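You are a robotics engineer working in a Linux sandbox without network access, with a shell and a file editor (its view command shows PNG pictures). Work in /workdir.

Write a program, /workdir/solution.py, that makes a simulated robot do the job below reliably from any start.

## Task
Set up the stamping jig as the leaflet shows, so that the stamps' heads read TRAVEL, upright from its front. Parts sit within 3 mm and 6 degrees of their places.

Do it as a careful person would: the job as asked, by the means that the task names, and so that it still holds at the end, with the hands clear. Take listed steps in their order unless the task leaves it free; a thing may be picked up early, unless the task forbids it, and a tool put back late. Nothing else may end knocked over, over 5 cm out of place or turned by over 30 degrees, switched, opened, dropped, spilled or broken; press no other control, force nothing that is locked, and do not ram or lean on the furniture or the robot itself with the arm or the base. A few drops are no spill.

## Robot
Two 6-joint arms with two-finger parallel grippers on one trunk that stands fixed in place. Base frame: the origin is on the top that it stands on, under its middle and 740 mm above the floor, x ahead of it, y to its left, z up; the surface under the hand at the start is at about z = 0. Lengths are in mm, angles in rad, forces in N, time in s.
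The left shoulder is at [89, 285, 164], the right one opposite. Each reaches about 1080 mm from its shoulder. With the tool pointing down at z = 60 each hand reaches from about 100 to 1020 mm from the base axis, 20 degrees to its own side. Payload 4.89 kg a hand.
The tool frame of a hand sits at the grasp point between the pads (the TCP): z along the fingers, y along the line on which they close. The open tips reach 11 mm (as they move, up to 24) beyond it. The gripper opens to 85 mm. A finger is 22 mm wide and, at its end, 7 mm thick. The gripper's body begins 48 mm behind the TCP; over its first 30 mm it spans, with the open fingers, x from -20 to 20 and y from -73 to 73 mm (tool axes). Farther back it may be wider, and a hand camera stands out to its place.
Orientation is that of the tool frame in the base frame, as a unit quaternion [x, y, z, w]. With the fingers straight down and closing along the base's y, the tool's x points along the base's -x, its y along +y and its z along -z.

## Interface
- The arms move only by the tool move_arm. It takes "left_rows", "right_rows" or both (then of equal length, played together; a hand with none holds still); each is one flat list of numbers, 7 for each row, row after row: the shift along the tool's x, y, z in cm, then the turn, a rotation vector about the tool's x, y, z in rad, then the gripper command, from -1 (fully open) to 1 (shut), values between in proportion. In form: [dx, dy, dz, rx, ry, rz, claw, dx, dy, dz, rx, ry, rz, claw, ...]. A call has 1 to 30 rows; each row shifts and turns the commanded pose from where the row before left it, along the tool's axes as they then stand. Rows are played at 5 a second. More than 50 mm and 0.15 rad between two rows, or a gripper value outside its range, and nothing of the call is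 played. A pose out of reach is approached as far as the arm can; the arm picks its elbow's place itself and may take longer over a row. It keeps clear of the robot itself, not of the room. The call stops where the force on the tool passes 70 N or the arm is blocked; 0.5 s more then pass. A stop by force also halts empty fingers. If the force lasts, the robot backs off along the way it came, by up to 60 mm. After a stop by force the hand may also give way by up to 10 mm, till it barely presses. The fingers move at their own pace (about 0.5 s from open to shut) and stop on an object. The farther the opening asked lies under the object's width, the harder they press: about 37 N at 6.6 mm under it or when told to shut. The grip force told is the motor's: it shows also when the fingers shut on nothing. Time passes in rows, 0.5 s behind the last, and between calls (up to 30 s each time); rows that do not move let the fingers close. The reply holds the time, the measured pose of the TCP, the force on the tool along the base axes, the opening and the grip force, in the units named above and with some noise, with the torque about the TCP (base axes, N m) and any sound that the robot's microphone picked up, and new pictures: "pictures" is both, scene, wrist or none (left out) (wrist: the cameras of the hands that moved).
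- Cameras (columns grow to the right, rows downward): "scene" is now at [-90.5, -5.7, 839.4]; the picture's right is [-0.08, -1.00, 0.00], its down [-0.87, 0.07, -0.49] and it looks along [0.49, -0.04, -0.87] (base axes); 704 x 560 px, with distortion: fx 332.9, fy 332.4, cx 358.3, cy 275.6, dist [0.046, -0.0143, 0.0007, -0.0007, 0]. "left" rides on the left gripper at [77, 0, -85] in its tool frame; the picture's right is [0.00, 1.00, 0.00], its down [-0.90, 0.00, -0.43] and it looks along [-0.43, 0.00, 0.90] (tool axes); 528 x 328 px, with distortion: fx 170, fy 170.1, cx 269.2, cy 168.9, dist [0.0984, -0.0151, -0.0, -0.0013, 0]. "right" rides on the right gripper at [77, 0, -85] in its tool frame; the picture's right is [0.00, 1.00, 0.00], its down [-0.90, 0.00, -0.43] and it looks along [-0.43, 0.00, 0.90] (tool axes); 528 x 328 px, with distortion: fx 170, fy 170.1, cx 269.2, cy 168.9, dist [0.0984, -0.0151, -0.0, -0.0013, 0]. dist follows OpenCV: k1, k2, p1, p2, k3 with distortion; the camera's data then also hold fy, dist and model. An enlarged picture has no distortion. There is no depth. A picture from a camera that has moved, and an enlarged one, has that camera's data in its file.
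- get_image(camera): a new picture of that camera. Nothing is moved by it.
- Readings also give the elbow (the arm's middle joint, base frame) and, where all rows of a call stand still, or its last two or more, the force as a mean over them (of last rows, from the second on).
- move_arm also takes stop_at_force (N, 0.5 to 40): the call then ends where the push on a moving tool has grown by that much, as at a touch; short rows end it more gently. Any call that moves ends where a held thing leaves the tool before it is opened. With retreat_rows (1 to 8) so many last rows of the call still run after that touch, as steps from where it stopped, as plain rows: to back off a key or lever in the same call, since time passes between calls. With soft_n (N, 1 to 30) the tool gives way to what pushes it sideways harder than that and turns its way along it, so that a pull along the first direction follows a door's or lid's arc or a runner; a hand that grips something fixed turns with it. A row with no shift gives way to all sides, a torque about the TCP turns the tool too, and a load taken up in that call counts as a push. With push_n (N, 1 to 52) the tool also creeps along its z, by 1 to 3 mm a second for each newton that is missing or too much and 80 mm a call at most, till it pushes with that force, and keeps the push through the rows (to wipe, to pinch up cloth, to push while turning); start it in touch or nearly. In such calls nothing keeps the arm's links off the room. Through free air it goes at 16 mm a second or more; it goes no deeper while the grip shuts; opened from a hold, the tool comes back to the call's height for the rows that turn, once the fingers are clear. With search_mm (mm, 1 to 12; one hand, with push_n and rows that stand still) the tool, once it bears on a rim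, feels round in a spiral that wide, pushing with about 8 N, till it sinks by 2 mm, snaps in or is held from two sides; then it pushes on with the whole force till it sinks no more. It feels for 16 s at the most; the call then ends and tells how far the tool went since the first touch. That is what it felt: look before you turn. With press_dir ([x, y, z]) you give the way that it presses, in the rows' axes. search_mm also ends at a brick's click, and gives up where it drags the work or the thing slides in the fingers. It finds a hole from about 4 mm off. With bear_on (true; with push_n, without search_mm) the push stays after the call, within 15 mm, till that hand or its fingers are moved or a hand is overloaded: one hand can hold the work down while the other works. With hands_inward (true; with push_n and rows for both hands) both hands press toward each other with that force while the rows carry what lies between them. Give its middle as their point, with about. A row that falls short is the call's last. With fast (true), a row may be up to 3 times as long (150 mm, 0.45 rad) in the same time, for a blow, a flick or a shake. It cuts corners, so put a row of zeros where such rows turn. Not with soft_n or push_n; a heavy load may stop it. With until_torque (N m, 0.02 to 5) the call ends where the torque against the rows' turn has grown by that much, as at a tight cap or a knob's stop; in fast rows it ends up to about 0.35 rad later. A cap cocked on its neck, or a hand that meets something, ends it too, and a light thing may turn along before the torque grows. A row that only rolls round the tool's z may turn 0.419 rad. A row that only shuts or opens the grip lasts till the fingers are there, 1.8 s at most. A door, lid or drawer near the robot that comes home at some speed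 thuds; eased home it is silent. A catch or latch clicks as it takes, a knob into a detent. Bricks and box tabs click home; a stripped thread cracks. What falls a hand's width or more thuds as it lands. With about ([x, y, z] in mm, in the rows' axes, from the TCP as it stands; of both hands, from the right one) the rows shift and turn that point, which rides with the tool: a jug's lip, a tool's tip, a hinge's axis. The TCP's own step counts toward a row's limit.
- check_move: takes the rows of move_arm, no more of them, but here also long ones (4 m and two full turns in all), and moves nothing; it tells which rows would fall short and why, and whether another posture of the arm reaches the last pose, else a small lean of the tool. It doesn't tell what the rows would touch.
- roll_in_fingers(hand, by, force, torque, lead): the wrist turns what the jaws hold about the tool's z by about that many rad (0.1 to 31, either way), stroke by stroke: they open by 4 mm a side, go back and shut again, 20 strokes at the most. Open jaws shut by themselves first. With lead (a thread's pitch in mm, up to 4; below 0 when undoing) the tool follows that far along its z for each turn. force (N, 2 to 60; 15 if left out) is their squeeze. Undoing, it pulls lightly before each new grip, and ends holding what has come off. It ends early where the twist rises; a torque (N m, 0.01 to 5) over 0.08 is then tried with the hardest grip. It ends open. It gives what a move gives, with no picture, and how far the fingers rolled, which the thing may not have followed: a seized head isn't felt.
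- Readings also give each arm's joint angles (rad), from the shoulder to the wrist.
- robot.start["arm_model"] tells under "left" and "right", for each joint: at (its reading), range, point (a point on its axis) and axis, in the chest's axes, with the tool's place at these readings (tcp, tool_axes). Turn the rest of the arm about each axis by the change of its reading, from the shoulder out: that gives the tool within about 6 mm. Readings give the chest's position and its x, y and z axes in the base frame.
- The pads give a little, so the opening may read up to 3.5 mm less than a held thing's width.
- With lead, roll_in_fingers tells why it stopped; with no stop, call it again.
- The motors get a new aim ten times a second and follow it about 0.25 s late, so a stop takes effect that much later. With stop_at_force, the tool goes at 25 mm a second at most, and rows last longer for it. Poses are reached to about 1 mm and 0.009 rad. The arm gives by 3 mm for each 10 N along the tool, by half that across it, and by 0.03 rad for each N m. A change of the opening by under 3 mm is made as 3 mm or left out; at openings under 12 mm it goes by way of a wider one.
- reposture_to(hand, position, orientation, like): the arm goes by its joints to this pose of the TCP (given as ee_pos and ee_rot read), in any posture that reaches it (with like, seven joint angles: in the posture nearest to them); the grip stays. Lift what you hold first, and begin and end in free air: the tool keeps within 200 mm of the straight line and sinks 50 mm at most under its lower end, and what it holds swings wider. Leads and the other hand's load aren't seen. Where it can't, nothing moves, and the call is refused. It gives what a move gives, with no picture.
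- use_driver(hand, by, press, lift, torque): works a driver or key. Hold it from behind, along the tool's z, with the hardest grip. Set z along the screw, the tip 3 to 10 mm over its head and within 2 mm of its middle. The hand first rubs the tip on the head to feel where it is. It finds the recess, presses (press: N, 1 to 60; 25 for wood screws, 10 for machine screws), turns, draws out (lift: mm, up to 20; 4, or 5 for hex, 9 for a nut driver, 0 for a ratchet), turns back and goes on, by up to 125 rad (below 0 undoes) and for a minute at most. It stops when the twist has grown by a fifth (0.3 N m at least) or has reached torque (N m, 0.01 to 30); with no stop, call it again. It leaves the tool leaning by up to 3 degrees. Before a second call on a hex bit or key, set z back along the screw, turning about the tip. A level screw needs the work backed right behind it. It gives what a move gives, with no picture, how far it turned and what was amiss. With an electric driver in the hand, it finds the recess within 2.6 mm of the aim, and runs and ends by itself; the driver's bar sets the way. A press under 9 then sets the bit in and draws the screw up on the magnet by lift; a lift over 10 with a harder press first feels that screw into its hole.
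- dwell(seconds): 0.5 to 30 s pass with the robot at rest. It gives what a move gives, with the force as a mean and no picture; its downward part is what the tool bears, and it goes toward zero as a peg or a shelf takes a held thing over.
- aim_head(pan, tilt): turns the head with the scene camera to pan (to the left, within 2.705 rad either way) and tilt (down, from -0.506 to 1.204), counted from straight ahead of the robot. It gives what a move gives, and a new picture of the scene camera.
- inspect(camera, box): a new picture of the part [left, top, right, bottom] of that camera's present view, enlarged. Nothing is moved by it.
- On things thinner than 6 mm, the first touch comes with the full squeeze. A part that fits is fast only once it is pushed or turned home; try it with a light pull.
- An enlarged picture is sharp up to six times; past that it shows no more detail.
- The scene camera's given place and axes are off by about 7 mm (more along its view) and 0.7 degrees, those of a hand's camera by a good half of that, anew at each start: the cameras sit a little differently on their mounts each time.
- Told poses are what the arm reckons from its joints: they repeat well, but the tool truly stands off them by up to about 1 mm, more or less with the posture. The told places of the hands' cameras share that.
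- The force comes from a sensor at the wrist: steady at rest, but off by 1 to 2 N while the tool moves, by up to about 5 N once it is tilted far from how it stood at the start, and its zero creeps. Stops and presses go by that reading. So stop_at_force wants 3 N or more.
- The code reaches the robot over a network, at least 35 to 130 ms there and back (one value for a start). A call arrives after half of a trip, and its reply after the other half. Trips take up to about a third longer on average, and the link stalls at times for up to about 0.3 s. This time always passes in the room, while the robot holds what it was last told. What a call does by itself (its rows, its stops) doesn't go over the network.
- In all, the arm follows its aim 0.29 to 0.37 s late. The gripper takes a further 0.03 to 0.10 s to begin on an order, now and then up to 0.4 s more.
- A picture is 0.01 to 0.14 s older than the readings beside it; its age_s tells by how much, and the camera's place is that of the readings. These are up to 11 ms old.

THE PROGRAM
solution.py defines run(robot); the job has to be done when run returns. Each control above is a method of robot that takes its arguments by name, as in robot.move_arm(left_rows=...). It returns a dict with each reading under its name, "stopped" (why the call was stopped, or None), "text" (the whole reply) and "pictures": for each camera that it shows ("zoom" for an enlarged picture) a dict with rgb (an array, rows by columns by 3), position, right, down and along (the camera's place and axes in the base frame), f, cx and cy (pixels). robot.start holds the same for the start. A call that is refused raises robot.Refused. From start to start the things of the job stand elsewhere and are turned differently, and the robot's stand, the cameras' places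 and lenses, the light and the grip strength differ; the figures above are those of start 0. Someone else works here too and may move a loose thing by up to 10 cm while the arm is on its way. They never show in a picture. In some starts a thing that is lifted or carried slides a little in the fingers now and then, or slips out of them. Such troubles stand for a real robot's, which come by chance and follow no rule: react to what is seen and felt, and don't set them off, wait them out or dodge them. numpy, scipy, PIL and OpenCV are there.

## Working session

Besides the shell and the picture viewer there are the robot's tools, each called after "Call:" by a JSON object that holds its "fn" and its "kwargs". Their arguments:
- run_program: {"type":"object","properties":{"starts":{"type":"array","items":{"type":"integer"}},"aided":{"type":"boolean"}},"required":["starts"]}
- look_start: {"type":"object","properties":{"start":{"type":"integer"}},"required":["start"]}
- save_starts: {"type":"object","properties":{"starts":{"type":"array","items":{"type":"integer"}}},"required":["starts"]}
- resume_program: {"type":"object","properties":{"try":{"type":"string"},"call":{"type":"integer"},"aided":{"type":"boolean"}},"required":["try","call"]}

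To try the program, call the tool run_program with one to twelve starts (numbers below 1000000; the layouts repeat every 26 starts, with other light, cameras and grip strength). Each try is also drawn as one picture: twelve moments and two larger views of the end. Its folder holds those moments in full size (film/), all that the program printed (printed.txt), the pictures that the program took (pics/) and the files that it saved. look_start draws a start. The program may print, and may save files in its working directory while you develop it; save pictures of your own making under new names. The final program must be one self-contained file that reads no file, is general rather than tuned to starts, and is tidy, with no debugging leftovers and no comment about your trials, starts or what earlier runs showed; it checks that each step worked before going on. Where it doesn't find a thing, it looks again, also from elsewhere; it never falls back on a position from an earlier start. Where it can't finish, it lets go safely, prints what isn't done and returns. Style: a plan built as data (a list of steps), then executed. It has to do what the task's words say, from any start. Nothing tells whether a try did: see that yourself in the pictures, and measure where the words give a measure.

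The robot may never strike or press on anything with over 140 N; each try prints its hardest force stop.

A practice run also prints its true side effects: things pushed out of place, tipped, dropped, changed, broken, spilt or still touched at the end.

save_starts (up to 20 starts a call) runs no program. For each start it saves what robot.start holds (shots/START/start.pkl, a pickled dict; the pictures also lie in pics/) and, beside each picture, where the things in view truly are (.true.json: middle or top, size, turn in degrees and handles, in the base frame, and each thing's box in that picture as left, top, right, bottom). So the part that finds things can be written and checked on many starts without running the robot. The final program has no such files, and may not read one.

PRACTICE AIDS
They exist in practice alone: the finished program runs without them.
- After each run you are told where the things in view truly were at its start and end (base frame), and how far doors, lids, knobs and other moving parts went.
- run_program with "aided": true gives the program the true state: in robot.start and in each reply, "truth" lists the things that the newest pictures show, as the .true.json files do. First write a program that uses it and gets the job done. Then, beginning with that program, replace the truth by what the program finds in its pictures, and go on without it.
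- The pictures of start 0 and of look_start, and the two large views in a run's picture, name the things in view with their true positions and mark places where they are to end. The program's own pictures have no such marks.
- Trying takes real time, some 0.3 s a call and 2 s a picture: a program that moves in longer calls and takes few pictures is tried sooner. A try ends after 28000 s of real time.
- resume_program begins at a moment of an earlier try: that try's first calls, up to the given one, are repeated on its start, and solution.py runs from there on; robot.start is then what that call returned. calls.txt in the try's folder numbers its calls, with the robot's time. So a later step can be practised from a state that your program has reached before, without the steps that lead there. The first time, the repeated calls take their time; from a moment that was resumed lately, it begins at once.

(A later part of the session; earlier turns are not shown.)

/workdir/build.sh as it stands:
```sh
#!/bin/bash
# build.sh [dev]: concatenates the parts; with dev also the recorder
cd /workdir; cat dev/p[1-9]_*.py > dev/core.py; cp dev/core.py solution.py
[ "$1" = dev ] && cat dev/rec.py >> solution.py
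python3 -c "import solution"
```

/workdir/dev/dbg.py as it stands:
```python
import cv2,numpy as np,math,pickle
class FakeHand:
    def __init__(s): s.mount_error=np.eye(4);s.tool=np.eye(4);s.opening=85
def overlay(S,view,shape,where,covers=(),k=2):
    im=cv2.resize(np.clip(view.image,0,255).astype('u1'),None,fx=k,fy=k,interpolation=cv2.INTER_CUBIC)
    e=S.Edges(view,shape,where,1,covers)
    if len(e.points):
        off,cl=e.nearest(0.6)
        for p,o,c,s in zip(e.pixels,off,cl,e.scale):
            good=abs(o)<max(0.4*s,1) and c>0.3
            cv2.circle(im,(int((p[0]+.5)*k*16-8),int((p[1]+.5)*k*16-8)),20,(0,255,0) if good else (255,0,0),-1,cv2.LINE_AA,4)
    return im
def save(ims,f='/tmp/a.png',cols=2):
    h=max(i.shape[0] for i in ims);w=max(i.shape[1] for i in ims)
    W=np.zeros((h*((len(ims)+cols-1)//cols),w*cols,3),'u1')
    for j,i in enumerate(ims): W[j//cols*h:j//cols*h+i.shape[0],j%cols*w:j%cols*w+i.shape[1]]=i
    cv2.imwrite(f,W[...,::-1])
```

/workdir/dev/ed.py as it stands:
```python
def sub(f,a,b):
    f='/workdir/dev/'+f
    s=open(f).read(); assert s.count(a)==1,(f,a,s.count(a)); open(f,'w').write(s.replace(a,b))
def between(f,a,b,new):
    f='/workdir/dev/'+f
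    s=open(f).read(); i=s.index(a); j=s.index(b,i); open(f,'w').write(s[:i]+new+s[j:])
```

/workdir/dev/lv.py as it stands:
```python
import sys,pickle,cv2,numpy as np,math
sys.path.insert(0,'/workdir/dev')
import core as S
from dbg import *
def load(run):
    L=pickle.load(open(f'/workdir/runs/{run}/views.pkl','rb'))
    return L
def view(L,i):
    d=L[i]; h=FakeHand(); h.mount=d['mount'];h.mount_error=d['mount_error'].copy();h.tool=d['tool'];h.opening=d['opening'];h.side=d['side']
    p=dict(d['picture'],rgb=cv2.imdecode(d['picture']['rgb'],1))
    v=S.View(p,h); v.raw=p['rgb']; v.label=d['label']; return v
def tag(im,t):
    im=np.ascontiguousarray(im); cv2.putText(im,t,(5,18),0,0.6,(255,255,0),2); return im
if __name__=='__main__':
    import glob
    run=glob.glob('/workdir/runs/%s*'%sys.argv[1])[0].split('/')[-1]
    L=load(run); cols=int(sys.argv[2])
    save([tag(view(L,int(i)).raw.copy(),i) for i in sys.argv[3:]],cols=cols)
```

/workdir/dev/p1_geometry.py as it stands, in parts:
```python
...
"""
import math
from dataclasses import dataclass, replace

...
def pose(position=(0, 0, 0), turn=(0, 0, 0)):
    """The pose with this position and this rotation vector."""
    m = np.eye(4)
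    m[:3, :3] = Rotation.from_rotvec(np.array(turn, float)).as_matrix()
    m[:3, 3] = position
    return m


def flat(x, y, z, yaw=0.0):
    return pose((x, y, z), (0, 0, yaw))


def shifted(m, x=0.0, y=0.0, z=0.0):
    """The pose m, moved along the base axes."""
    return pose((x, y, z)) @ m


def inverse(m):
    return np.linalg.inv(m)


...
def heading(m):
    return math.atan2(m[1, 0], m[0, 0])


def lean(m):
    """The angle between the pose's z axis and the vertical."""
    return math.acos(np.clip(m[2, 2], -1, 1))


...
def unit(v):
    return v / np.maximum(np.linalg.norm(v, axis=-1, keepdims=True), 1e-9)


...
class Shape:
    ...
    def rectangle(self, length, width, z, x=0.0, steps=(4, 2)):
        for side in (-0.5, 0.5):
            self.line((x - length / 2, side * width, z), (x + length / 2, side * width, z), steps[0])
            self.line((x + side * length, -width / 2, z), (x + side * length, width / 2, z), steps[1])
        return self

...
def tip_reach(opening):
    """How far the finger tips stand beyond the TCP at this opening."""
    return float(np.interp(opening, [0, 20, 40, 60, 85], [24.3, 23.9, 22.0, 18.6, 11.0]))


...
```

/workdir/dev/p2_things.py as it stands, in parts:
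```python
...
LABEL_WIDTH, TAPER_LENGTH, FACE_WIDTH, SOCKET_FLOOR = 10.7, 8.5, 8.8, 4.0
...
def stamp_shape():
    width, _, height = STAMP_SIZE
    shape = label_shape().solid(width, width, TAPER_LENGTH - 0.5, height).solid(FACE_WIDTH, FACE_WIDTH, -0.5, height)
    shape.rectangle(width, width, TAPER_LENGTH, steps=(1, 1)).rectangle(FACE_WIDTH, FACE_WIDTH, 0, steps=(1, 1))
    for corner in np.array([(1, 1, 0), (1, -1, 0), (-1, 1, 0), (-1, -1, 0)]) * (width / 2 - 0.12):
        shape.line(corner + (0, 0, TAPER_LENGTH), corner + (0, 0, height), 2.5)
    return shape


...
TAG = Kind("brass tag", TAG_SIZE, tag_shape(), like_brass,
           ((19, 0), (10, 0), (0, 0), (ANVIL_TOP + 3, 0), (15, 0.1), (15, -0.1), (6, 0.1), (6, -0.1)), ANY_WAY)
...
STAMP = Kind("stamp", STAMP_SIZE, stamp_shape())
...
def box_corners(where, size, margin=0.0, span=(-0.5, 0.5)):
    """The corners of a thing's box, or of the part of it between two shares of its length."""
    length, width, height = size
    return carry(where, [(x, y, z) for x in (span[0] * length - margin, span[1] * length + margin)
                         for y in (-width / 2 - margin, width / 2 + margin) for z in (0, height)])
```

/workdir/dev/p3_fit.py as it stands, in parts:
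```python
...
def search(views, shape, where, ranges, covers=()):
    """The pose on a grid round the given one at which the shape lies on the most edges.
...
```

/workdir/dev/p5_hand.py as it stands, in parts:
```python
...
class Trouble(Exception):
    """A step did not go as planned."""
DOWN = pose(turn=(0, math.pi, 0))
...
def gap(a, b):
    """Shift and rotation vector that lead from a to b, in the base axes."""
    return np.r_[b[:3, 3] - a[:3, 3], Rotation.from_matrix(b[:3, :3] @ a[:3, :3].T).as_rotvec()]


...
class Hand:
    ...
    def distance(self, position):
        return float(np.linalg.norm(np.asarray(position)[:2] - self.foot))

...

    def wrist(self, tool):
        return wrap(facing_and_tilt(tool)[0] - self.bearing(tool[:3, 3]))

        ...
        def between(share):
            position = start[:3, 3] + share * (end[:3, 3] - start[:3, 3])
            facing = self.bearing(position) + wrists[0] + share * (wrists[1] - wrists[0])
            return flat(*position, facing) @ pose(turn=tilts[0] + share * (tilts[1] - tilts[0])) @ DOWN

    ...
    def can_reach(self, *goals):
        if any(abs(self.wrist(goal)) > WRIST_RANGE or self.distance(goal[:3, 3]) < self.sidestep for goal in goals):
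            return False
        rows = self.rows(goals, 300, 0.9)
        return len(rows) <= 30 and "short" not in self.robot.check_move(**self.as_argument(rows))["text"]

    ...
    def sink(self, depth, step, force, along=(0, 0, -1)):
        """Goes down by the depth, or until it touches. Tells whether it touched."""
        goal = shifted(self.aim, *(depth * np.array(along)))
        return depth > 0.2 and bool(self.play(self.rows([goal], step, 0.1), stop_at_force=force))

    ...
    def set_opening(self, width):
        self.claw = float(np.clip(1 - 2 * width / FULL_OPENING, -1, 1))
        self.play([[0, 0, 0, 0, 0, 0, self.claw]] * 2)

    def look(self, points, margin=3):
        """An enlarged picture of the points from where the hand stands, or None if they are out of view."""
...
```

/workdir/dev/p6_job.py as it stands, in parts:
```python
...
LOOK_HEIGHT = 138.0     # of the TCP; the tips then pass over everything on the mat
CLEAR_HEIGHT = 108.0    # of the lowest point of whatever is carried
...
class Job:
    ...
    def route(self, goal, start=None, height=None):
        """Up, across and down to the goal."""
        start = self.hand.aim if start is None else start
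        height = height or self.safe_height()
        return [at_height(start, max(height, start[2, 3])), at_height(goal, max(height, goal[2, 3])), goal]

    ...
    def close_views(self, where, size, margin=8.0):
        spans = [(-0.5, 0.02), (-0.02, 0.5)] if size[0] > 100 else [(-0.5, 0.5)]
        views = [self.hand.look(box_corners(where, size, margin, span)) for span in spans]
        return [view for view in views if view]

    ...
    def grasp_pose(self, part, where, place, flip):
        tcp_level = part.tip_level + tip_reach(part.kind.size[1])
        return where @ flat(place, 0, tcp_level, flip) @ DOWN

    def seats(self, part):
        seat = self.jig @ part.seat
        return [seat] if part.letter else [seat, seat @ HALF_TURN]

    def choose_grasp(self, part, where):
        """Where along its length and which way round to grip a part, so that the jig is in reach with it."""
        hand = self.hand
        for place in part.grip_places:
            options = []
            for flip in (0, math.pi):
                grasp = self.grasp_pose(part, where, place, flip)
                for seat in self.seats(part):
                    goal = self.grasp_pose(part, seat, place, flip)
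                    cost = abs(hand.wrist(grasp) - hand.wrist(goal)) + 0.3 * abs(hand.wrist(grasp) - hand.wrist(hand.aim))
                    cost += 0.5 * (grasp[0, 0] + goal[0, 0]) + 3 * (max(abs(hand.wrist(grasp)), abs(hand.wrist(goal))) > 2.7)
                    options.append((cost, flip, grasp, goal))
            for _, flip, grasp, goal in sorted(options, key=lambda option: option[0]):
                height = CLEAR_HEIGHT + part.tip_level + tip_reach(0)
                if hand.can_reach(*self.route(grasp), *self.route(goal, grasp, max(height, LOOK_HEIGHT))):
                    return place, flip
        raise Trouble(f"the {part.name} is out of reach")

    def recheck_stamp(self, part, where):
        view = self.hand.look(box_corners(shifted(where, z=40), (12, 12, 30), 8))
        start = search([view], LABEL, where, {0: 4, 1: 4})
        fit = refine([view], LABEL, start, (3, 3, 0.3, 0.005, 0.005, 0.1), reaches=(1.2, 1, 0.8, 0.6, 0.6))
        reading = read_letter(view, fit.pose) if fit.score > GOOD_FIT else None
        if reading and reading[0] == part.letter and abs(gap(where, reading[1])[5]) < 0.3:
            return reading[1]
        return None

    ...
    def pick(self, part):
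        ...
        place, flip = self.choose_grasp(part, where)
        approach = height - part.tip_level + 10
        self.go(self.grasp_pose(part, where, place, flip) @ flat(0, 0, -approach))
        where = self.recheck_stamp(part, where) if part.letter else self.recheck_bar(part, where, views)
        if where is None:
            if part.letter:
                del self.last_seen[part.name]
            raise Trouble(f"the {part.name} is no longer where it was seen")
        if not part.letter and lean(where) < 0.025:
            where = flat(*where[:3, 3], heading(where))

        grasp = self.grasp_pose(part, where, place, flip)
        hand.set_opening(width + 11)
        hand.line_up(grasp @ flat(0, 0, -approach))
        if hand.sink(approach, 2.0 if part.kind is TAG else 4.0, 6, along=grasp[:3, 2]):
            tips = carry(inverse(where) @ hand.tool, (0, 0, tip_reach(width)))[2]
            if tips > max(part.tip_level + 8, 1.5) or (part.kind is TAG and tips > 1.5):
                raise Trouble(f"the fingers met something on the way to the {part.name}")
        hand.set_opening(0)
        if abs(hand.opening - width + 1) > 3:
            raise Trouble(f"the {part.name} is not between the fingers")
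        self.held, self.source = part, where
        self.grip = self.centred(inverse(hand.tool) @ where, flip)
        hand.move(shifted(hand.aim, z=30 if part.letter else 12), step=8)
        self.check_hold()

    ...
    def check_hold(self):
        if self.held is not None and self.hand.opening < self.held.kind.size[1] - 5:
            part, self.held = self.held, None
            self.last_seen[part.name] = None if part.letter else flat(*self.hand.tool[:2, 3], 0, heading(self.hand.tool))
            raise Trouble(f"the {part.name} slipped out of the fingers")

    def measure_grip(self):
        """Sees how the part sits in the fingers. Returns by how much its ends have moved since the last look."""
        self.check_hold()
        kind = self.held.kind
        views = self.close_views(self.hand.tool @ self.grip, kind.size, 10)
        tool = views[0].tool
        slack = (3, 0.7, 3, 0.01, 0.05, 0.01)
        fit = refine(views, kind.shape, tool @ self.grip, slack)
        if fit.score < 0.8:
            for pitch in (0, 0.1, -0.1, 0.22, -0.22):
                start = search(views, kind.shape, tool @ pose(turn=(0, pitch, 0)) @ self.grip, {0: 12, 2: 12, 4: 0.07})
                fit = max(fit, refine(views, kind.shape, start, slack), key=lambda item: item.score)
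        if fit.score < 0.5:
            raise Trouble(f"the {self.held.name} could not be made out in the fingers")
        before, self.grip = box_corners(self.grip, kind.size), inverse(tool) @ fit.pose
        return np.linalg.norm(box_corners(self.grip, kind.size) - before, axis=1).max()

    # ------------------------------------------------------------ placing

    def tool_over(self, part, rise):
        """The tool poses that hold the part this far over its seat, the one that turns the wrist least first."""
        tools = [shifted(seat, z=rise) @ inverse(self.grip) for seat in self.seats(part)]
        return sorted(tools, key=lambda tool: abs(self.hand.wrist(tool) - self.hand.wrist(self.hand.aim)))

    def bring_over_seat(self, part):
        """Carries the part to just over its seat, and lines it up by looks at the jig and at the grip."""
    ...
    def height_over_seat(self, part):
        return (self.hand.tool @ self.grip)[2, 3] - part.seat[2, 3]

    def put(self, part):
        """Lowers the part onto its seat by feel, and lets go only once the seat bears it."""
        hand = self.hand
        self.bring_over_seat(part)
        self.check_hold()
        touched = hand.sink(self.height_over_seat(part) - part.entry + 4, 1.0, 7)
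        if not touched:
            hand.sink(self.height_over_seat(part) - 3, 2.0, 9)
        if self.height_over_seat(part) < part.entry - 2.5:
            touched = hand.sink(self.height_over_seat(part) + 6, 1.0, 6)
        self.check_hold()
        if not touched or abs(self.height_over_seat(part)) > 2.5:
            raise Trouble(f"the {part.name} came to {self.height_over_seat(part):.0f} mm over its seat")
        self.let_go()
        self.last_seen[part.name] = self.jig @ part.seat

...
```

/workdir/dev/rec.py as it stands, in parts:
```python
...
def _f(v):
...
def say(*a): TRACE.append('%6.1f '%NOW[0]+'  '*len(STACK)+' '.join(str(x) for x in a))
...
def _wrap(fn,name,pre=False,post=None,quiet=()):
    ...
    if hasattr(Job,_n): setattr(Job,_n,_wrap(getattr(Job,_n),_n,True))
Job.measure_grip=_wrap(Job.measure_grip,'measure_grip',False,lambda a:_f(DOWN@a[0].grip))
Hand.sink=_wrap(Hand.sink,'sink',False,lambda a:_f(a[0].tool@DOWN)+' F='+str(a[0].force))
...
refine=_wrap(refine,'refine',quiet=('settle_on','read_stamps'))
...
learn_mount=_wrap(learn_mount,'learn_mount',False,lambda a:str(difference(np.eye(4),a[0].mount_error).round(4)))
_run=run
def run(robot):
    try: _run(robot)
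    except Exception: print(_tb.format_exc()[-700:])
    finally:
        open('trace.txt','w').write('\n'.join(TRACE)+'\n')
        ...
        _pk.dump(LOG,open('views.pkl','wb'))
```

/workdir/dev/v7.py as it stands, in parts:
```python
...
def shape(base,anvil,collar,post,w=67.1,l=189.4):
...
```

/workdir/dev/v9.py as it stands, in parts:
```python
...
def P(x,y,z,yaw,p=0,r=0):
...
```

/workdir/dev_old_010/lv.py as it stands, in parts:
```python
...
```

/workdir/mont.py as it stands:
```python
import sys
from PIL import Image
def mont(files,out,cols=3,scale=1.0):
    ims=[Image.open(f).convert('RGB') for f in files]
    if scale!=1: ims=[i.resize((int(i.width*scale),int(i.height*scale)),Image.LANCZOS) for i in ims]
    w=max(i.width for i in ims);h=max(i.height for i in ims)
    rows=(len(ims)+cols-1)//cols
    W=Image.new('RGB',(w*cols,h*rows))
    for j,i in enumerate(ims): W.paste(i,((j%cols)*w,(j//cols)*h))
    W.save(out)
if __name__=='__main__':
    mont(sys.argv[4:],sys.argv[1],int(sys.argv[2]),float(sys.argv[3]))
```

```bash
cd /workdir/dev && grep -rn "inspect" ../runs/00[3-9]*/solution.py | head -5; cat ../runs/012_start0/pics/*zoom*.json 2>/dev/null | head -c 700; ls ../runs/012_start0/pics | head -5; python3 - <<'E'
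from ed import *
sub('rec.py',"_run=run\ndef run(robot):\n","_run=run\ndef run(robot):\n    say(sorted(robot.inspect(camera='right',box=[0,0,100,100])))\n")
E
cd ..; ./build.sh dev
```

```text
../runs/004_start3/solution.py:9:        r=robot.inspect(camera='scene',box=b)
../runs/005_start3/solution.py:49:    r=robot.inspect(camera=cam,box=[int(round(v)) for v in b])
../runs/006_start19/solution.py:49:    r=robot.inspect(camera=cam,box=[int(round(v)) for v in b])
../runs/007_start2/solution.py:49:    r=robot.inspect(camera=cam,box=[int(round(v)) for v in b])
../runs/008_start17/solution.py:419:        reply = self.robot.inspect(camera=self.side, box=[int(round(value)) for value in (*low, *high)])
{"position": [222.5, 0.1, 364.1], "right": [0.0013, 1.0, 0.0019], "down": [0.9041, -0.002, 0.4272], "along": [0.4272, 0.0012, -0.9041], "f": 263.4, "cx": 265.2, "cy": 244.7, "age_s": 0.045}{"position": [222.5, 0.1, 364.1], "right": [0.0013, 1.0, 0.0019], "down": [0.9042, -0.002, 0.4271], "along": [0.4271, 0.0012, -0.9042], "f": 628.5, "cx": 333.4, "cy": 364.4, "age_s": 0.038}{"position": [222.5, 0.1, 364.1], "right": [0.0013, 1.0, 0.0019], "down": [0.9041, -0.002, 0.4272], "along": [0.4272, 0.0012, -0.9041], "f": 523.6, "cx": 229.8, "cy": 458.3, "age_s": 0.048}{"position": [155.8, 10.9, 222.4], "right": [0.6469, 0.7626, -0.001], "down": [0.6886, -0.5836, 0.4304], "along": [0.3276, -0.2791, -000_left.json
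000_left.png
000_right.json
000_right.png
000_scene.json
```

Call:
{"fn": "run_program", "kwargs": {"starts": [0,3]}}

```text
start 0: the program ran to its end; ended at 410 s after 375 calls; force stops 0; side effects: none; picture: runs/013_start0/film.png
truly, at the start (base frame, mm): stamping jig middle [241.0, -8.0, 31.0], turned 140.0 degrees; long brass tag middle [225.0, -240.0, 20.0], turned -101.0 degrees; stamp guide middle [297.0, -254.0, 20.0], turned -101.0 degrees; letter e stamp middle [230.0, 257.0, 39.0], turned -90.0 degrees; letter a stamp middle [230.0, 181.0, 39.0], turned 0.0 degrees; letter l stamp middle [290.0, 257.0, 39.0], turned -90.0 degrees; letter r stamp middle [290.0, 219.0, 39.0], turned -180.0 degrees; letter v stamp middle [290.0, 181.0, 39.0], turned -90.0 degrees; letter t stamp middle [290.0, 143.0, 39.0], turned -90.0 degrees; stamping jig leaflet middle [484.0, -27.0, 133.0], turned -91.0 degrees; copper wire spool middle [575.0, 575.0, 24.0], turned 90.0 degrees; brass wire spool middle [560.0, 660.0, 24.0], turned 90.0 degrees; letter k stamp middle [230.0, 219.0, 39.0], turned -90.0 degrees; stamp rack middle [260.0, 200.0, 14.0], turned -90.0 degrees; duster middle [218.0, 499.0, 23.0], its own corners [[254.0, 523.0, 1.0], [197.0, 582.0, 1.0], [240.0, 588.0, 28.0], [169.0, 419.0, 1.0]], 18% lying open; jig parts board middle [262.0, -247.0, 10.0], turned -101.0 degrees
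truly, at the end (base frame, mm): stamping jig middle [241.0, -8.0, 31.0], turned 140.0 degrees; long brass tag middle [240.0, -8.0, 26.0], turned -40.0 degrees; stamp guide middle [241.0, -8.0, 44.0], turned -40.0 degrees; letter e stamp middle [222.0, 9.0, 62.0], turned 140.0 degrees; letter a stamp middle [248.0, -14.0, 62.0], turned 140.0 degrees; letter l stamp middle [209.0, 20.0, 62.0], turned 140.0 degrees; letter r stamp middle [260.0, -24.0, 62.0], turned 140.0 degrees; letter v stamp middle [235.0, -2.0, 62.0], turned 140.0 degrees; letter t stamp middle [273.0, -35.0, 62.0], turned 140.0 degrees; jig parts board middle [262.0, -247.0, 10.0], turned -101.0 degrees; stamping jig leaflet middle [484.0, -27.0, 133.0], turned -91.0 degrees; stamping block middle [550.0, -520.0, 15.0], turned -82.0 degrees
The jig is set up and reads TRAVEL.

start 3: the program ran to its end; ended at 400 s after 366 calls; force stops 0; side effects: none; picture: runs/013_start3/film.png
truly, at the start (base frame, mm): stamping jig middle [310.0, -20.0, 31.0], turned -90.0 degrees; long brass tag middle [273.0, -271.0, 20.0], turned -88.0 degrees; stamp guide middle [362.0, -240.0, 20.0], turned 124.0 degrees; letter e stamp middle [280.0, 257.0, 39.0], turned -90.0 degrees; letter a stamp middle [280.0, 181.0, 39.0], turned 0.0 degrees; letter l stamp middle [340.0, 257.0, 39.0], turned -90.0 degrees; letter r stamp middle [340.0, 219.0, 39.0], turned -180.0 degrees; letter v stamp middle [340.0, 181.0, 39.0], turned -90.0 degrees; letter t stamp middle [340.0, 143.0, 39.0], turned -90.0 degrees; stamping jig leaflet middle [570.0, -19.0, 133.0], turned -89.0 degrees; copper wire spool middle [625.0, 575.0, 24.0], turned 90.0 degrees; jig parts board middle [311.0,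 -269.0, 10.0], turned -88.0 degrees; brass wire spool middle [610.0, 660.0, 24.0], turned 90.0 degrees; stamping block middle [600.0, -520.0, 15.0], turned -82.0 degrees; letter k stamp middle [280.0, 219.0, 39.0], turned -90.0 degrees; stamp rack middle [310.0, 200.0, 14.0], turned -90.0 degrees
truly, at the end (base frame, mm): stamping jig middle [310.0, -20.0, 31.0], turned -90.0 degrees; long brass tag middle [310.0, -20.0, 26.0], turned -90.0 degrees; stamp guide middle [310.0, -20.0, 44.0], turned 90.0 degrees; letter e stamp middle [310.0, -46.0, 62.0], turned -90.0 degrees; letter a stamp middle [310.0, -12.0, 62.0], turned -90.0 degrees; letter l stamp middle [310.0, -63.0, 62.0], turned -90.0 degrees; letter r stamp middle [310.0, 5.0, 62.0], turned -90.0 degrees; letter v stamp middle [310.0, -29.0, 62.0], turned -90.0 degrees; letter t stamp middle [310.0, 22.0, 62.0], turned -90.0 degrees; jig parts board middle [311.0, -269.0, 10.0], turned -88.0 degrees; stamping jig leaflet middle [570.0, -19.0, 133.0], turned -89.0 degrees
Trying again: the stamp A came to 3 mm over its seat.
The jig is set up and reads TRAVEL.
```

```bash
cd /workdir && cat > dev/sumr.py <<'E'
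import sys,glob,re
for pat in sys.argv[1:]:
  for d in sorted(glob.glob('/workdir/runs/%s*'%pat)):
    print('==',d.split('/')[-1])
    line=''
    for l in open(d+'/trace.txt'):
        t=l[7:].strip()
        if t.startswith('> install'): print(line); line=l[:6].strip()+' '+t[11:-1].replace('stamp ','').replace('brass ','')+':'
        elif t.startswith('learn_mount'): line+=' cal '+re.sub(r'.* s=(\S+) n=\d+ ',r's=\1 ',t)
        elif t.startswith('front_side'): line+=' front '+t.split('->')[1]
        elif t.startswith('settle_on'): line+=' f'+re.search(r's=(\S+)',t)[1][1:]
        elif t.startswith('measure_grip'):
            m=re.search(r'-> (\S+) \[(.*) \| \S+ (\S+) \S+\]',t); line+=' g%s(s%s)[%s p%s]'%(m[1],last,m[2],m[3])
        elif t.startswith('refine'): last=re.search(r's=(\S+)',t)[1]; lastn=re.search(r'n=(\S+)',t)[1]
        elif t.startswith('measure_jig'): line+=' J%s/%s%s'%(last,lastn,'' if 'True' in t else ' MOVED')
        elif t.startswith('sink'):
            m=re.search(r'-> (\S+) \[\S+ \S+ (\S+) .*F=\[(.*)\]',t); F=[float(x) for x in m[3].split()]
            line+=' %s%s/%.0f'%('T' if m[1]=='True' else 'v',m[2],(F[0]**2+F[1]**2)**.5)
        elif t.startswith('!'): line+=' <<'+t+'>>'
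        elif t.startswith('SOUND'): line+=' <<'+t[:70]+'>>'
        elif t.startswith('STOPPED') and 'as much as' not in t: line+=' <<'+t[:100]+'>>'
    print(line)
E
head -1 runs/013_start0/trace.txt; python3 dev/sumr.py 013
```

```text
   0.0 ['3.63 times; it has an f, cx and cy of its own', 'pictures', 'stopped', 'text']
== 013_start0
 f.97 f.94 f.97 f.92 f.98 f.94 cal s=0.92 [-2.8960e-01 -1.1529e+00 -2.7995e+00 -7.3000e-03  1.0800e-02  2.0000e-04] front  -1 ((1.21, 1.18), (-0.70, -0.71))
43.1 tag: f.00 f.95 v42.4/0 g2.14(s0.98)[0.2 0.2 -24.6 p0.8] J0.93/219 g1.35(s1.00)[0.1 0.1 -23.8 p1.3] g0.17(s1.00)[0.0 0.1 -23.8 p1.4] v50.6/0 v50.6/0 T48.4/0
91.0 guide: f.93 f.98 v38.1/0 g1.00(s0.59)[-0.6 -0.0 -27.8 p0.2] J0.82/94 g0.46(s0.85)[-0.5 -0.0 -27.9 p-0.0] v86.2/1 v64.4/1 T62.5/1
140.1 T: v77.1/1 g1.52(s0.95)[4.3 0.3 -72.6 p0.9] J0.92/323 v121.8/1 v103.1/1 T99.7/0
185.6 R: v77.1/1 g0.51(s0.95)[3.8 0.4 -73.2 p0.0] J0.93/289 v124.0/0 v102.3/1 T99.7/1
229.9 A: v78.3/1 g0.52(s0.97)[-4.9 0.5 -74.3 p0.0] J0.97/226 v125.3/1 v104.2/1 T100.8/0
269.2 V: v78.2/1 g2.17(s0.95)[2.9 0.5 -73.0 p0.5] J0.95/220 v123.6/1 v102.4/1 T100.2/1
306.7 E: v77.5/1 g1.92(s0.96)[3.7 0.5 -72.5 p1.0] J0.89/184 v122.7/1 v103.4/1 T99.8/1
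350.3 L: v79.4/1 g1.51(s0.95)[4.2 0.6 -74.7 p0.8] J0.89/140 v124.4/1 v104.6/1 T102.1/1 f.97
== 013_start3
 f.96 f.97 f.87 f.93 f.96 f.97 cal s=0.92 [ 2.3922e+00  8.2246e+00  6.9285e+00 -4.0000e-03 -5.0000e-03  1.6000e-03] front  1 ((-0.29, -0.27), (1.28, 1.28))
46.6 tag: f.99 f.00 v38.1/0 g0.66(s1.00)[0.7 0.4 -19.4 p-0.1] J0.89/204 g0.55(s1.00)[0.7 0.4 -19.2 p-0.4] v45.2/0 v45.2/0 T43.9/0
91.2 guide: f.96 f.89 v37.8/0 g0.57(s0.97)[-0.1 0.4 -27.2 p0.2] J0.99/93 g0.12(s0.97)[-0.1 0.4 -27.2 p0.1] v85.4/1 v64.1/1 T61.8/0
140.5 T: v77.1/1 g1.13(s0.97)[-3.4 0.3 -72.4 p-0.2] J0.91/255 v121.4/1 v103.3/0 T99.1/0
180.7 R: v78.7/1 g1.22(s0.96)[3.7 0.5 -74.1 p0.2] J0.87/274 v123.6/1 v104.6/1 T101.0/0
222.5 A: v77.5/0 g4.01(s0.82)[-5.6 0.3 -70.2 p-0.5] J0.92/214 v120.8/0 v99.8/1 T99.8/1 <<! put the stamp A came to 3 mm over its seat>> g2.80(s0.72)[-4.8 0.4 -72.5 p0.1] J0.92/214 v122.5/0 v101.9/0 T99.4/0
276.3 V: v78.3/0 g1.36(s0.97)[-4.6 0.5 -73.6 p-0.0] J0.92/177 v123.5/0 v103.4/0 T100.8/0
310.2 E: v78.2/0 g0.89(s0.97)[-4.2 0.4 -73.7 p0.1] J0.93/164 v124.1/0 v103.0/0 T100.8/0
348.0 L: v77.9/0 g1.15(s0.97)[-4.0 0.6 -73.3 p-0.0] J0.96/139 v123.4/0 v103.8/0 T100.2/1 f.98
```

```bash
cd /workdir && awk '$1>43 && $1<125' runs/013_start0/trace.txt | grep -E "settle|refine|measure_grip" | cut -c1-150; awk '$1>222 && $1<262' runs/013_start3/trace.txt | grep -E "refine|measure_grip" | cut -c1-150
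```

```text
  43.1   settle_on ((v16, v17), jig) -> Fit[240.8 -5.5 -3.4 | 139.5 -0.3 -0.1] s=0.94 n=376 
  43.1     refine ((v7, v8, v10, v11, v13, v14, v16, v17)) -> Fit[240.3 -7.6 0.0 | 139.8 -0.0 -0.0] s=0.92 n=1539 
  43.1   refine ((v7, v8)) -> Fit[240.3 -7.5 -0.0 | 139.8 -0.0 -0.0] s=0.95 n=418 
  43.1   refine ((v10, v11)) -> Fit[240.2 -7.6 -0.0 | 139.9 -0.0 -0.0] s=0.93 n=387 
  43.1   refine ((v13, v14)) -> Fit[240.3 -7.5 0.0 | 139.6 -0.0 -0.0] s=0.96 n=359 
  43.1   refine ((v16, v17)) -> Fit[240.3 -7.7 0.0 | 139.9 -0.0 -0.0] s=0.90 n=376 
  50.2       settle_on ((v19, v20), brass tag) -> Fit[223.8 -238.2 18.1 | 78.8 -1.1 -0.2] s=1.00 n=300 
  55.4       settle_on ((v22, v23), brass tag) -> Fit[223.5 -239.0 18.4 | 78.8 0.1 -1.3] s=0.95 n=227 
  58.9     refine ((v22, v23, v24, v25)) -> Fit[224.1 -238.9 16.5 | 78.8 -1.6 0.2] s=0.80 n=439 
  58.9     refine ((v24, v25)) -> Fit[224.2 -238.9 16.5 | 78.8 -1.6 0.2] s=0.84 n=212 
  74.8       refine ((v26, v27)) -> Fit[215.0 -34.8 79.2 | 139.7 0.5 0.1] s=0.98 n=140 
  74.8     measure_grip () -> 2.14 [0.2 0.2 -24.6 | 0.0 0.8 -0.0]
  74.8       refine ((v28, v29)) -> Fit[240.2 -7.7 -0.0 | 139.9 -0.0 -0.0] s=0.93 n=219 
  79.0       refine ((v30, v31)) -> Fit[240.1 -7.9 36.0 | 139.7 0.3 0.1] s=1.00 n=138 
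  79.0     measure_grip () -> 1.35 [0.1 0.1 -23.8 | 0.1 1.3 -0.1]
  81.2       refine ((v32, v33)) -> Fit[240.2 -7.9 36.2 | 139.7 -0.3 -0.1] s=1.00 n=138 
  81.2     measure_grip () -> 0.17 [0.0 0.1 -23.8 | 0.1 1.4 -0.1]
  91.0     refine ((v34, v35)) -> Fit[240.0 -8.1 26.1 | 139.8 -0.1 0.0] s=0.95 n=254 
  97.5       settle_on ((v37, v38), stamp guide) -> Fit[296.5 -252.4 9.4 | 78.8 -0.3 -0.8] s=0.93 n=411 
 102.8       settle_on ((v40, v41), stamp guide) -> Fit[296.6 -253.4 9.6 | 78.8 -0.3 -0.4] s=0.98 n=355 
 106.1     refine ((v40, v41, v42, v43)) -> Fit[296.6 -253.5 9.7 | 78.8 -0.3 0.3] s=0.92 n=679 
 106.1     refine ((v42, v43)) -> Fit[296.7 -253.5 9.7 | 78.8 -0.3 0.3] s=0.92 n=325 
 123.4       refine ((v44, v45)) -> Fit[216.1 -34.4 76.6 | 140.0 -0.3 0.1] s=0.79 n=249 
 123.4       refine ((v44, v45)) -> Fit[215.9 -34.3 76.5 | 139.9 -0.8 0.1] s=0.80 n=250 
 123.4       refine ((v44, v45)) -> Fit[216.3 -34.6 76.9 | 140.0 -0.1 0.2] s=0.85 n=249 
 123.4       refine ((v44, v45)) -> Fit[215.9 -34.3 76.5 | 139.9 -0.8 0.2] s=0.80 n=250 
 123.4       refine ((v44, v45)) -> Fit[216.2 -34.5 76.1 | 140.1 2.6 0.2] s=0.64 n=261 
 123.4       refine ((v44, v45)) -> Fit[215.7 -33.6 80.8 | 139.4 -7.2 0.3] s=0.59 n=250 
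 123.4     measure_grip () -> 1.00 [-0.6 -0.0 -27.8 | 0.3 0.2 0.0]
 123.4       refine ((v46, v47)) -> Fit[240.4 -7.9 -0.0 | 140.1 -0.0 -0.0] s=0.82 n=94 
 227.6     refine ((v62)) -> Fit[279.9 181.3 3.8 | -0.2 0.1 0.0] s=1.00 n=44 
 242.2       refine ((v63)) -> Fit[260.0 -9.8 110.4 | -90.0 -0.4 -0.1] s=0.82 n=98 
 242.2     measure_grip () -> 4.01 [-5.6 0.3 -70.2 | -0.1 -0.5 -0.1]
 242.2       refine ((v64, v65)) -> Fit[309.9 -19.8 0.0 | -90.0 -0.0 0.0] s=0.92 n=214 
 259.4       refine ((v66)) -> Fit[260.4 -9.1 114.9 | -90.2 -2.0 -0.3] s=0.78 n=111 
 259.4       refine ((v66)) -> Fit[259.9 -12.5 105.3 | -90.0 0.5 0.1] s=0.97 n=89 
 259.4       refine ((v66)) -> Fit[260.0 -12.6 105.1 | -90.0 0.6 0.1] s=0.97 n=90 
 259.4       refine ((v66)) -> Fit[259.9 -12.5 105.4 | -90.0 0.5 0.1] s=0.97 n=89 
 259.4       refine ((v66)) -> Fit[259.8 -8.7 109.9 | -90.0 10.9 -0.3] s=0.65 n=99 
 259.4       refine ((v66)) -> Fit[260.0 -17.0 98.4 | -90.0 -7.9 0.2] s=0.72 n=109 
 259.4     measure_grip () -> 2.80 [-4.8 0.4 -72.5 | -0.1 0.1 0.2]
 259.4       refine ((v67, v68)) -> Fit[309.7 -20.2 0.0 | -90.1 -0.0 0.0] s=0.92 n=214 
```

```bash
cd /workdir && awk '$1>57 && $1<72' runs/013_start0/trace.txt | cut -c1-150; grep -h line_up runs/013*/trace.txt | awk '{printf "%s ", $0; print ""}' | sed 's/ *line_up () -> None//' | paste - - - | cut -c1-200; sed -n 55,85p runs/013_start0/calls.txt | paste - - - - - -; python3 dev/lv.py 013_start0 4 24 25 44 45; cp /tmp/a.png /tmp/b.png;  python3 dev/lv.py 013_start3 4 63 66 53 58; python3 mont.py /tmp/c.png 1 1 /tmp/b.png /tmp/a.png
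```

```text
  58.9     refine ((v22, v23, v24, v25)) -> Fit[224.1 -238.9 16.5 | 78.8 -1.6 0.2] s=0.80 n=439 
  58.9     refine ((v24, v25)) -> Fit[224.2 -238.9 16.5 | 78.8 -1.6 0.2] s=0.84 n=212 
  60.5     set_opening (31.00) -> None 31.2
  64.5     line_up () -> None [-0.2  0.  -0.6 -1.9 -0.1  0.4]
  67.0     sink (16.50, 2.00, 6) -> False [223.5 -239.9 42.4 | 78.8 -1.7 0.2] F=[ 0.4  0.3 -0.4]
  68.3     set_opening (0) -> None 19.9
  69.4   > put (brass tag)
  64.5 [-0.2  0.  -0.6 -1.9 -0.1  0.4] 	  79.0 [ 0.3  0.3 -0.6 -1.7 -4.4  4.8] 	  81.2 [ 0.1  0.2 -0.9 -3.8 -1.6  1.2] 
 113.7 [ 0.4 -0.1 -0.3 -3.2 -1.2  2.7] 	 127.4 [ 0.1 -0.2  0.5  1.  -3.2  0.4] 	 155.5 [ 0.4 -0.4  0.5  2.8 -1.1 -1.6] 
 173.2 [-0.6 -0.4 -0.6 -1.  -2.  -2.3] 	 195.0 [ 0.2  0.3  0.7 -0.7  1.4  2.4] 	 217.6 [-0.  -0.  -0.1  4.2 -0.9 -3.1] 
 239.1 [-0.5  0.2 -0.6 -3.4  4.3 -1.8] 	 257.0 [-0.4  0.3  0.6 -0.1 -0.5  4.5] 	 278.6 [ 0.5  0.1 -0.1 -4.8  1.1  1.9] 
 294.5 [-0.4 -0.4  0.8 -2.6  2.5  2.1] 	 318.3 [-0.   0.   0.3  4.2  3.1 -1.4] 	 338.1 [ 0.6 -0.8  0.2  4.3  1.4  3. ] 
 367.9 [-0.6 -0.  -0.8  3.   2.5  4.7] 	 385.8 [-0.3  0.6 -0.6 -1.6  0.7 -2.3] 	  66.7 [ 0.  -0.5  0.5  2.5  2.5 -2.2] 
  81.4 [-0.4  0.3 -0.5 -2.3  1.5  1.5] 	 113.9 [ 0.   0.5  1.2 -1.9 -1.   1.6] 	 127.5 [ 0.1 -0.1  0.6  4.5 -3.5  1.2] 
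 154.8 [-0.4 -0.6  0.  -4.7 -2.9 -4.5] 	 168.4 [-0.2 -0.   0.4 -0.4  1.9 -3.5] 	 193.1 [ 0.3  0.   0.2  2.5 -5.1  2.8] 
 209.9 [-0.2  0.2  0.2  1.  -2.1  0.7] 	 231.6 [ 0.4  0.5 -0.2 -0.   1.1  4. ] 	 246.4 [-0.4  0.5  0.7 -0.8 -2.   0.3] 
 263.8 [ 0.6  0.3 -0.1 -3.   0.8 -0.4] 	 283.6 [ 0.  -0.2 -1.3  0.5 -3.1  0.7] 	 297.7 [-0.4  0.8  0.2 -2.7  2.4  1. ] 
 318.1 [ 0.1 -0.1 -0.8  1.7  0.6  2.3] 	 335.2 [-0.   0.1  1.   1.3 -0.1  3.9] 	 359.9 [ 0.5 -0.3  0.4 -0.  -2.6 -1.4] 
 375.0 [-0.6 -0.1 -0.1  2.9 -4.4  0.9] 		
55 55.9 s inspect	56 56.0 s check_move	57 56.1 s check_move	58 57.8 s move_arm	59 58.9 s dwell	60 59.0 s inspect
61 59.1 s inspect	62 60.5 s move_arm	63 61.4 s move_arm	64 62.5 s dwell	65 63.4 s move_arm	66 64.5 s dwell
67 67.0 s move_arm	68 68.3 s move_arm	69 69.4 s move_arm	70 69.5 s check_move	71 69.6 s check_move	72 73.7 s move_arm
73 74.8 s dwell	74 74.9 s inspect	75 75.0 s inspect	76 75.1 s inspect	77 75.2 s inspect	78 76.6 s move_arm
79 77.9 s move_arm	80 79.0 s dwell	81 79.1 s inspect	82 79.2 s inspect	83 80.1 s move_arm	84 81.2 s dwell
85 81.3 s inspect					
```

View /tmp/c.png

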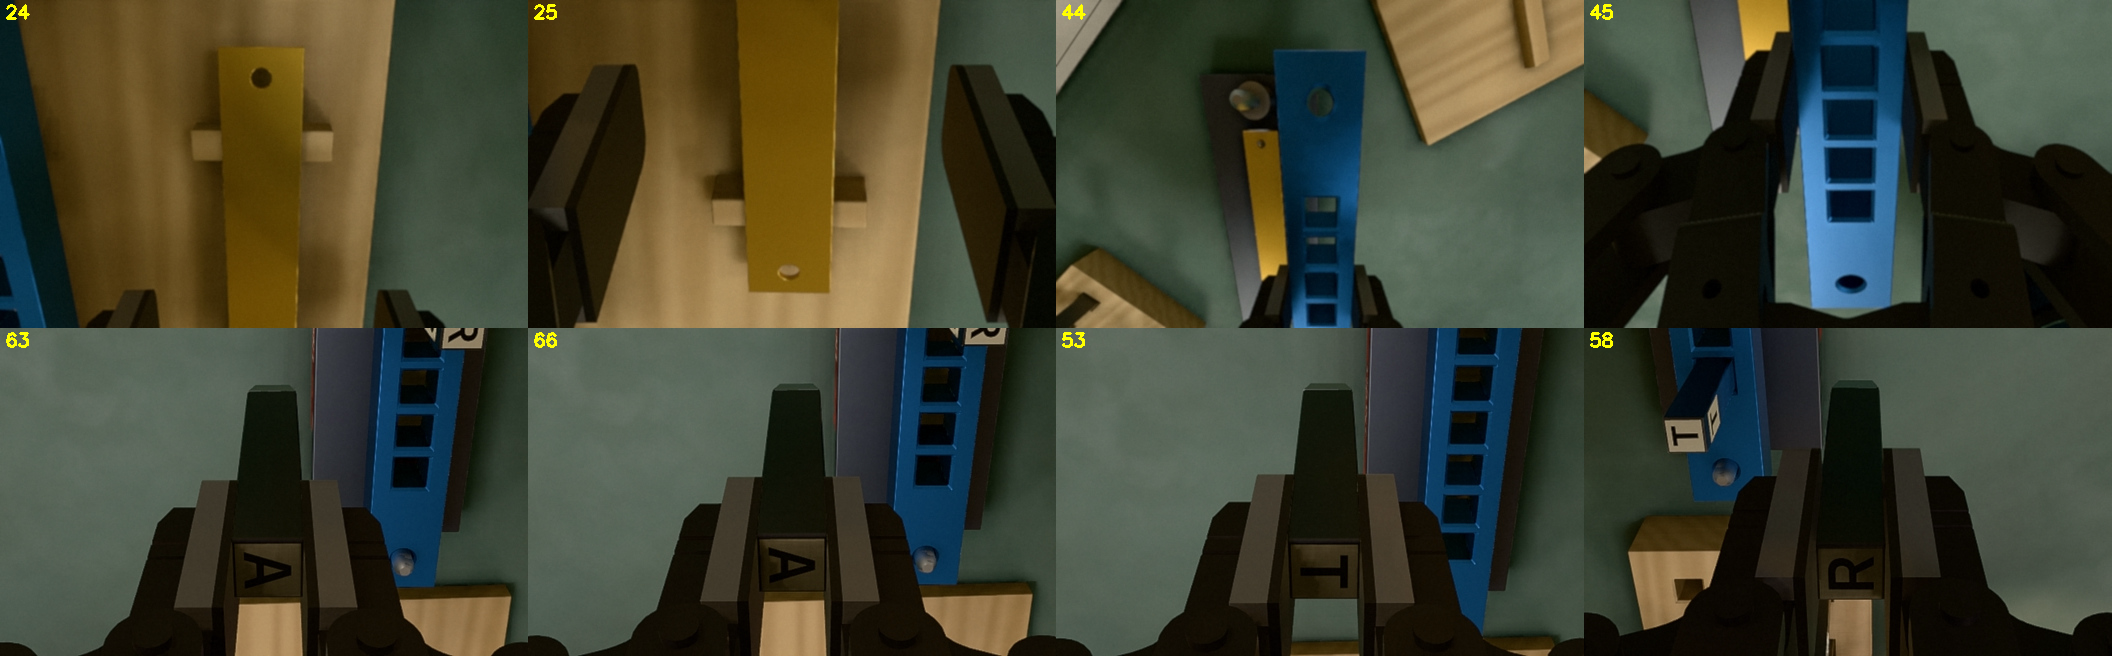

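```bash
cd /workdir/dev && python3 - <<'E'
from ed import *
sub('rec.py',"    say(sorted(robot.inspect(camera='right',box=[0,0,100,100])))\n","")
sub('p2_things.py','''    shape.rectangle(width, width, TAPER_LENGTH, steps=(1, 1)).rectangle(FACE_WIDTH, FACE_WIDTH, 0, steps=(1, 1))
''','''    for side, z in ((width, height - 0.6), (width, TAPER_LENGTH), (FACE_WIDTH, 0)):
        shape.rectangle(side, side, z, steps=(1, 1))
''')
between('p6_job.py','    def choose_grasp','    def recheck_stamp','''    def choose_grasp(self, part, where):
        """Where along its length and which way round to grip a part, so that the jig is in reach with it."""
        hand = self.hand
        height = max(CLEAR_HEIGHT + part.tip_level + tip_reach(0), LOOK_HEIGHT)
        for margin, place in itertools.product((10, 0), part.grip_places):
            options = []
            for flip, seat in itertools.product((0, math.pi), self.seats(part)):
                grasp, goal = self.grasp_pose(part, where, place, flip), self.grasp_pose(part, seat, place, flip)
                cost = abs(hand.wrist(grasp) - hand.wrist(goal)) + 0.3 * abs(hand.wrist(grasp) - hand.wrist(hand.aim))
                cost += 0.5 * (grasp[0, 0] + goal[0, 0]) + 3 * (max(abs(hand.wrist(grasp)), abs(hand.wrist(goal))) > 2.7)
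                options.append((cost, flip, hand.harder(grasp, margin), hand.harder(goal, margin)))
            for _, flip, grasp, goal in sorted(options, key=lambda option: option[0]):
                if hand.can_reach(*self.route(grasp), *self.route(goal, grasp, height)):
                    return place, flip
        raise Trouble(f"the {part.name} is out of reach")

''')
sub('p1_geometry.py','import math\n','import itertools\nimport math\n')
sub('p5_hand.py','''    def wrist(self, tool):''','''    def harder(self, tool, margin):
        """A tool pose moved by the margin towards the nearer edge of the arm's reach."""
        outwards = unit(tool[:2, 3] - self.foot) * (1 if self.distance(tool[:3, 3]) > 500 else -1)
        return shifted(tool, *(margin * outwards), -margin / 2)

    def wrist(self, tool):''')
sub('p6_job.py','''        if not part.letter and lean(where) < 0.025:
            where = flat(*where[:3, 3], heading(where))

        grasp = self.grasp_pose(part, where, place, flip)
''','''
        grasp = self.grasp_pose(part, where if lean(where) > 0.06 else flat(*where[:3, 3], heading(where)), place, flip)
''')
between('p6_job.py','        if hand.sink(approach','        hand.set_opening(0)','''        hand.sink(approach, 2.0 if part.kind is TAG else 4.0, 6, along=grasp[:3, 2])
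        if gap(grasp, hand.tool)[2] > min(height - part.tip_level - 0.5, 8):
            raise Trouble(f"the fingers did not get down round the {part.name}")
''')
between('p6_job.py','    def measure_grip','    # ------------------------------------------------------------ placing','''    def measure_grip(self):
        """Sees how the part sits in the fingers. Returns by how much its ends have moved since the last look."""
        self.check_hold()
        kind = self.held.kind
        views = self.close_views(self.hand.tool @ self.grip, kind.size, 10)
        tool, loose = self.hand.tool, (3, 0.7, 3, 0.01, 0.05, 0.01)

        def slide(fit):
            ends = box_corners(fit.pose, kind.size) - box_corners(tool @ self.grip, kind.size)
            return np.linalg.norm(ends, axis=1).max()

        # One view tells little about how far down a stamp hangs, so that is kept unless the stamp has moved.
        best = refine(views, kind.shape, tool @ self.grip, (3, 0.7, 0.3, 0.01, 0.05, 0.01) if kind is STAMP else loose)
        if best.score < 0.8 or slide(best) > 2.5:
            for pitch in (0, 0.1, -0.1, 0.22, -0.22):
                start = search(views, kind.shape, tool @ pose(turn=(0, pitch, 0)) @ self.grip, {0: 12, 2: 12, 4: 0.07})
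                best = max(best, refine(views, kind.shape, start, loose), key=lambda fit: fit.score)
        if best.score < 0.5:
            raise Trouble(f"the {self.held.name} could not be made out in the fingers")
        moved, self.grip = slide(best), inverse(tool) @ best.pose
        return moved

''')
sub('p6_job.py','''abs(self.height_over_seat(part)) > 2.5:''','''abs(self.height_over_seat(part)) > min(part.entry / 2.4, 5):''')
sub('rec.py',"Job.measure_grip=_wrap(Job.measure_grip,'measure_grip',False,lambda a:_f(DOWN@a[0].grip))","Job.measure_grip=_wrap(Job.measure_grip,'measure_grip',False,lambda a:_f(DOWN@a[0].grip))")
E
sed -i "s/elif t.startswith('refine'): last=.*/elif t.startswith('refine'): last=max(re.search(r's=(\\\\S+)',t)[1],last if prev.startswith('refine') else '0'); lastn=re.search(r'n=(\\\\S+)',t)[1]/; s/^    line=''/    line='';t=''/; s/^        t=l\[7:\].strip()/        prev=t;t=l[7:].strip()/" sumr.py
cd .. && ./build.sh dev && cd dev && cat > v11.py <<'E'
from v9 import *
for run,ids in (('013_start3',[(53,-4,0),(58,4,180),(63,-4,0),(66,-4,0)]),):
    L=load(run)
    for i,x,fl in ids:
        v=view(L,i); w=v.tool@S.DOWN@P(x,0,-73.6,fl)
        for sl in (0.3,3):
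            f=S.refine([v],S.STAMP.shape,w,(3,.7,sl,.01,.05,.01)); g=S.DOWN@S.inverse(v.tool)@f.pose
            print(i,sl,round(f.score,2),f.count,g[:3,3].round(1),R.from_matrix(g[:3,:3]).as_euler('ZYX',True).round(1))
E
python3 v11.py
```

```text
53 0.3 0.97 112 [ -3.1   0.3 -73.4] [-0.1  0.2  0.1]
53 3 0.96 100 [ -3.5   0.3 -72.2] [-0.1 -0.3  0.1]
58 0.3 0.95 117 [  3.5   0.4 -73.6] [-180.     0.3    0.2]
58 3 0.95 97 [  3.7   0.5 -73.9] [-179.9    0.2   -0.2]
63 0.3 0.88 112 [ -4.6   0.3 -73.3] [-0.   1.3  0.1]
63 3 0.87 100 [ -5.4   0.4 -71.2] [0.1 0.6 0. ]
66 0.3 0.96 113 [ -4.5   0.4 -73.4] [0.  0.3 0.2]
66 3 0.96 102 [ -4.9   0.4 -72.2] [-0.  -0.1  0.1]
```

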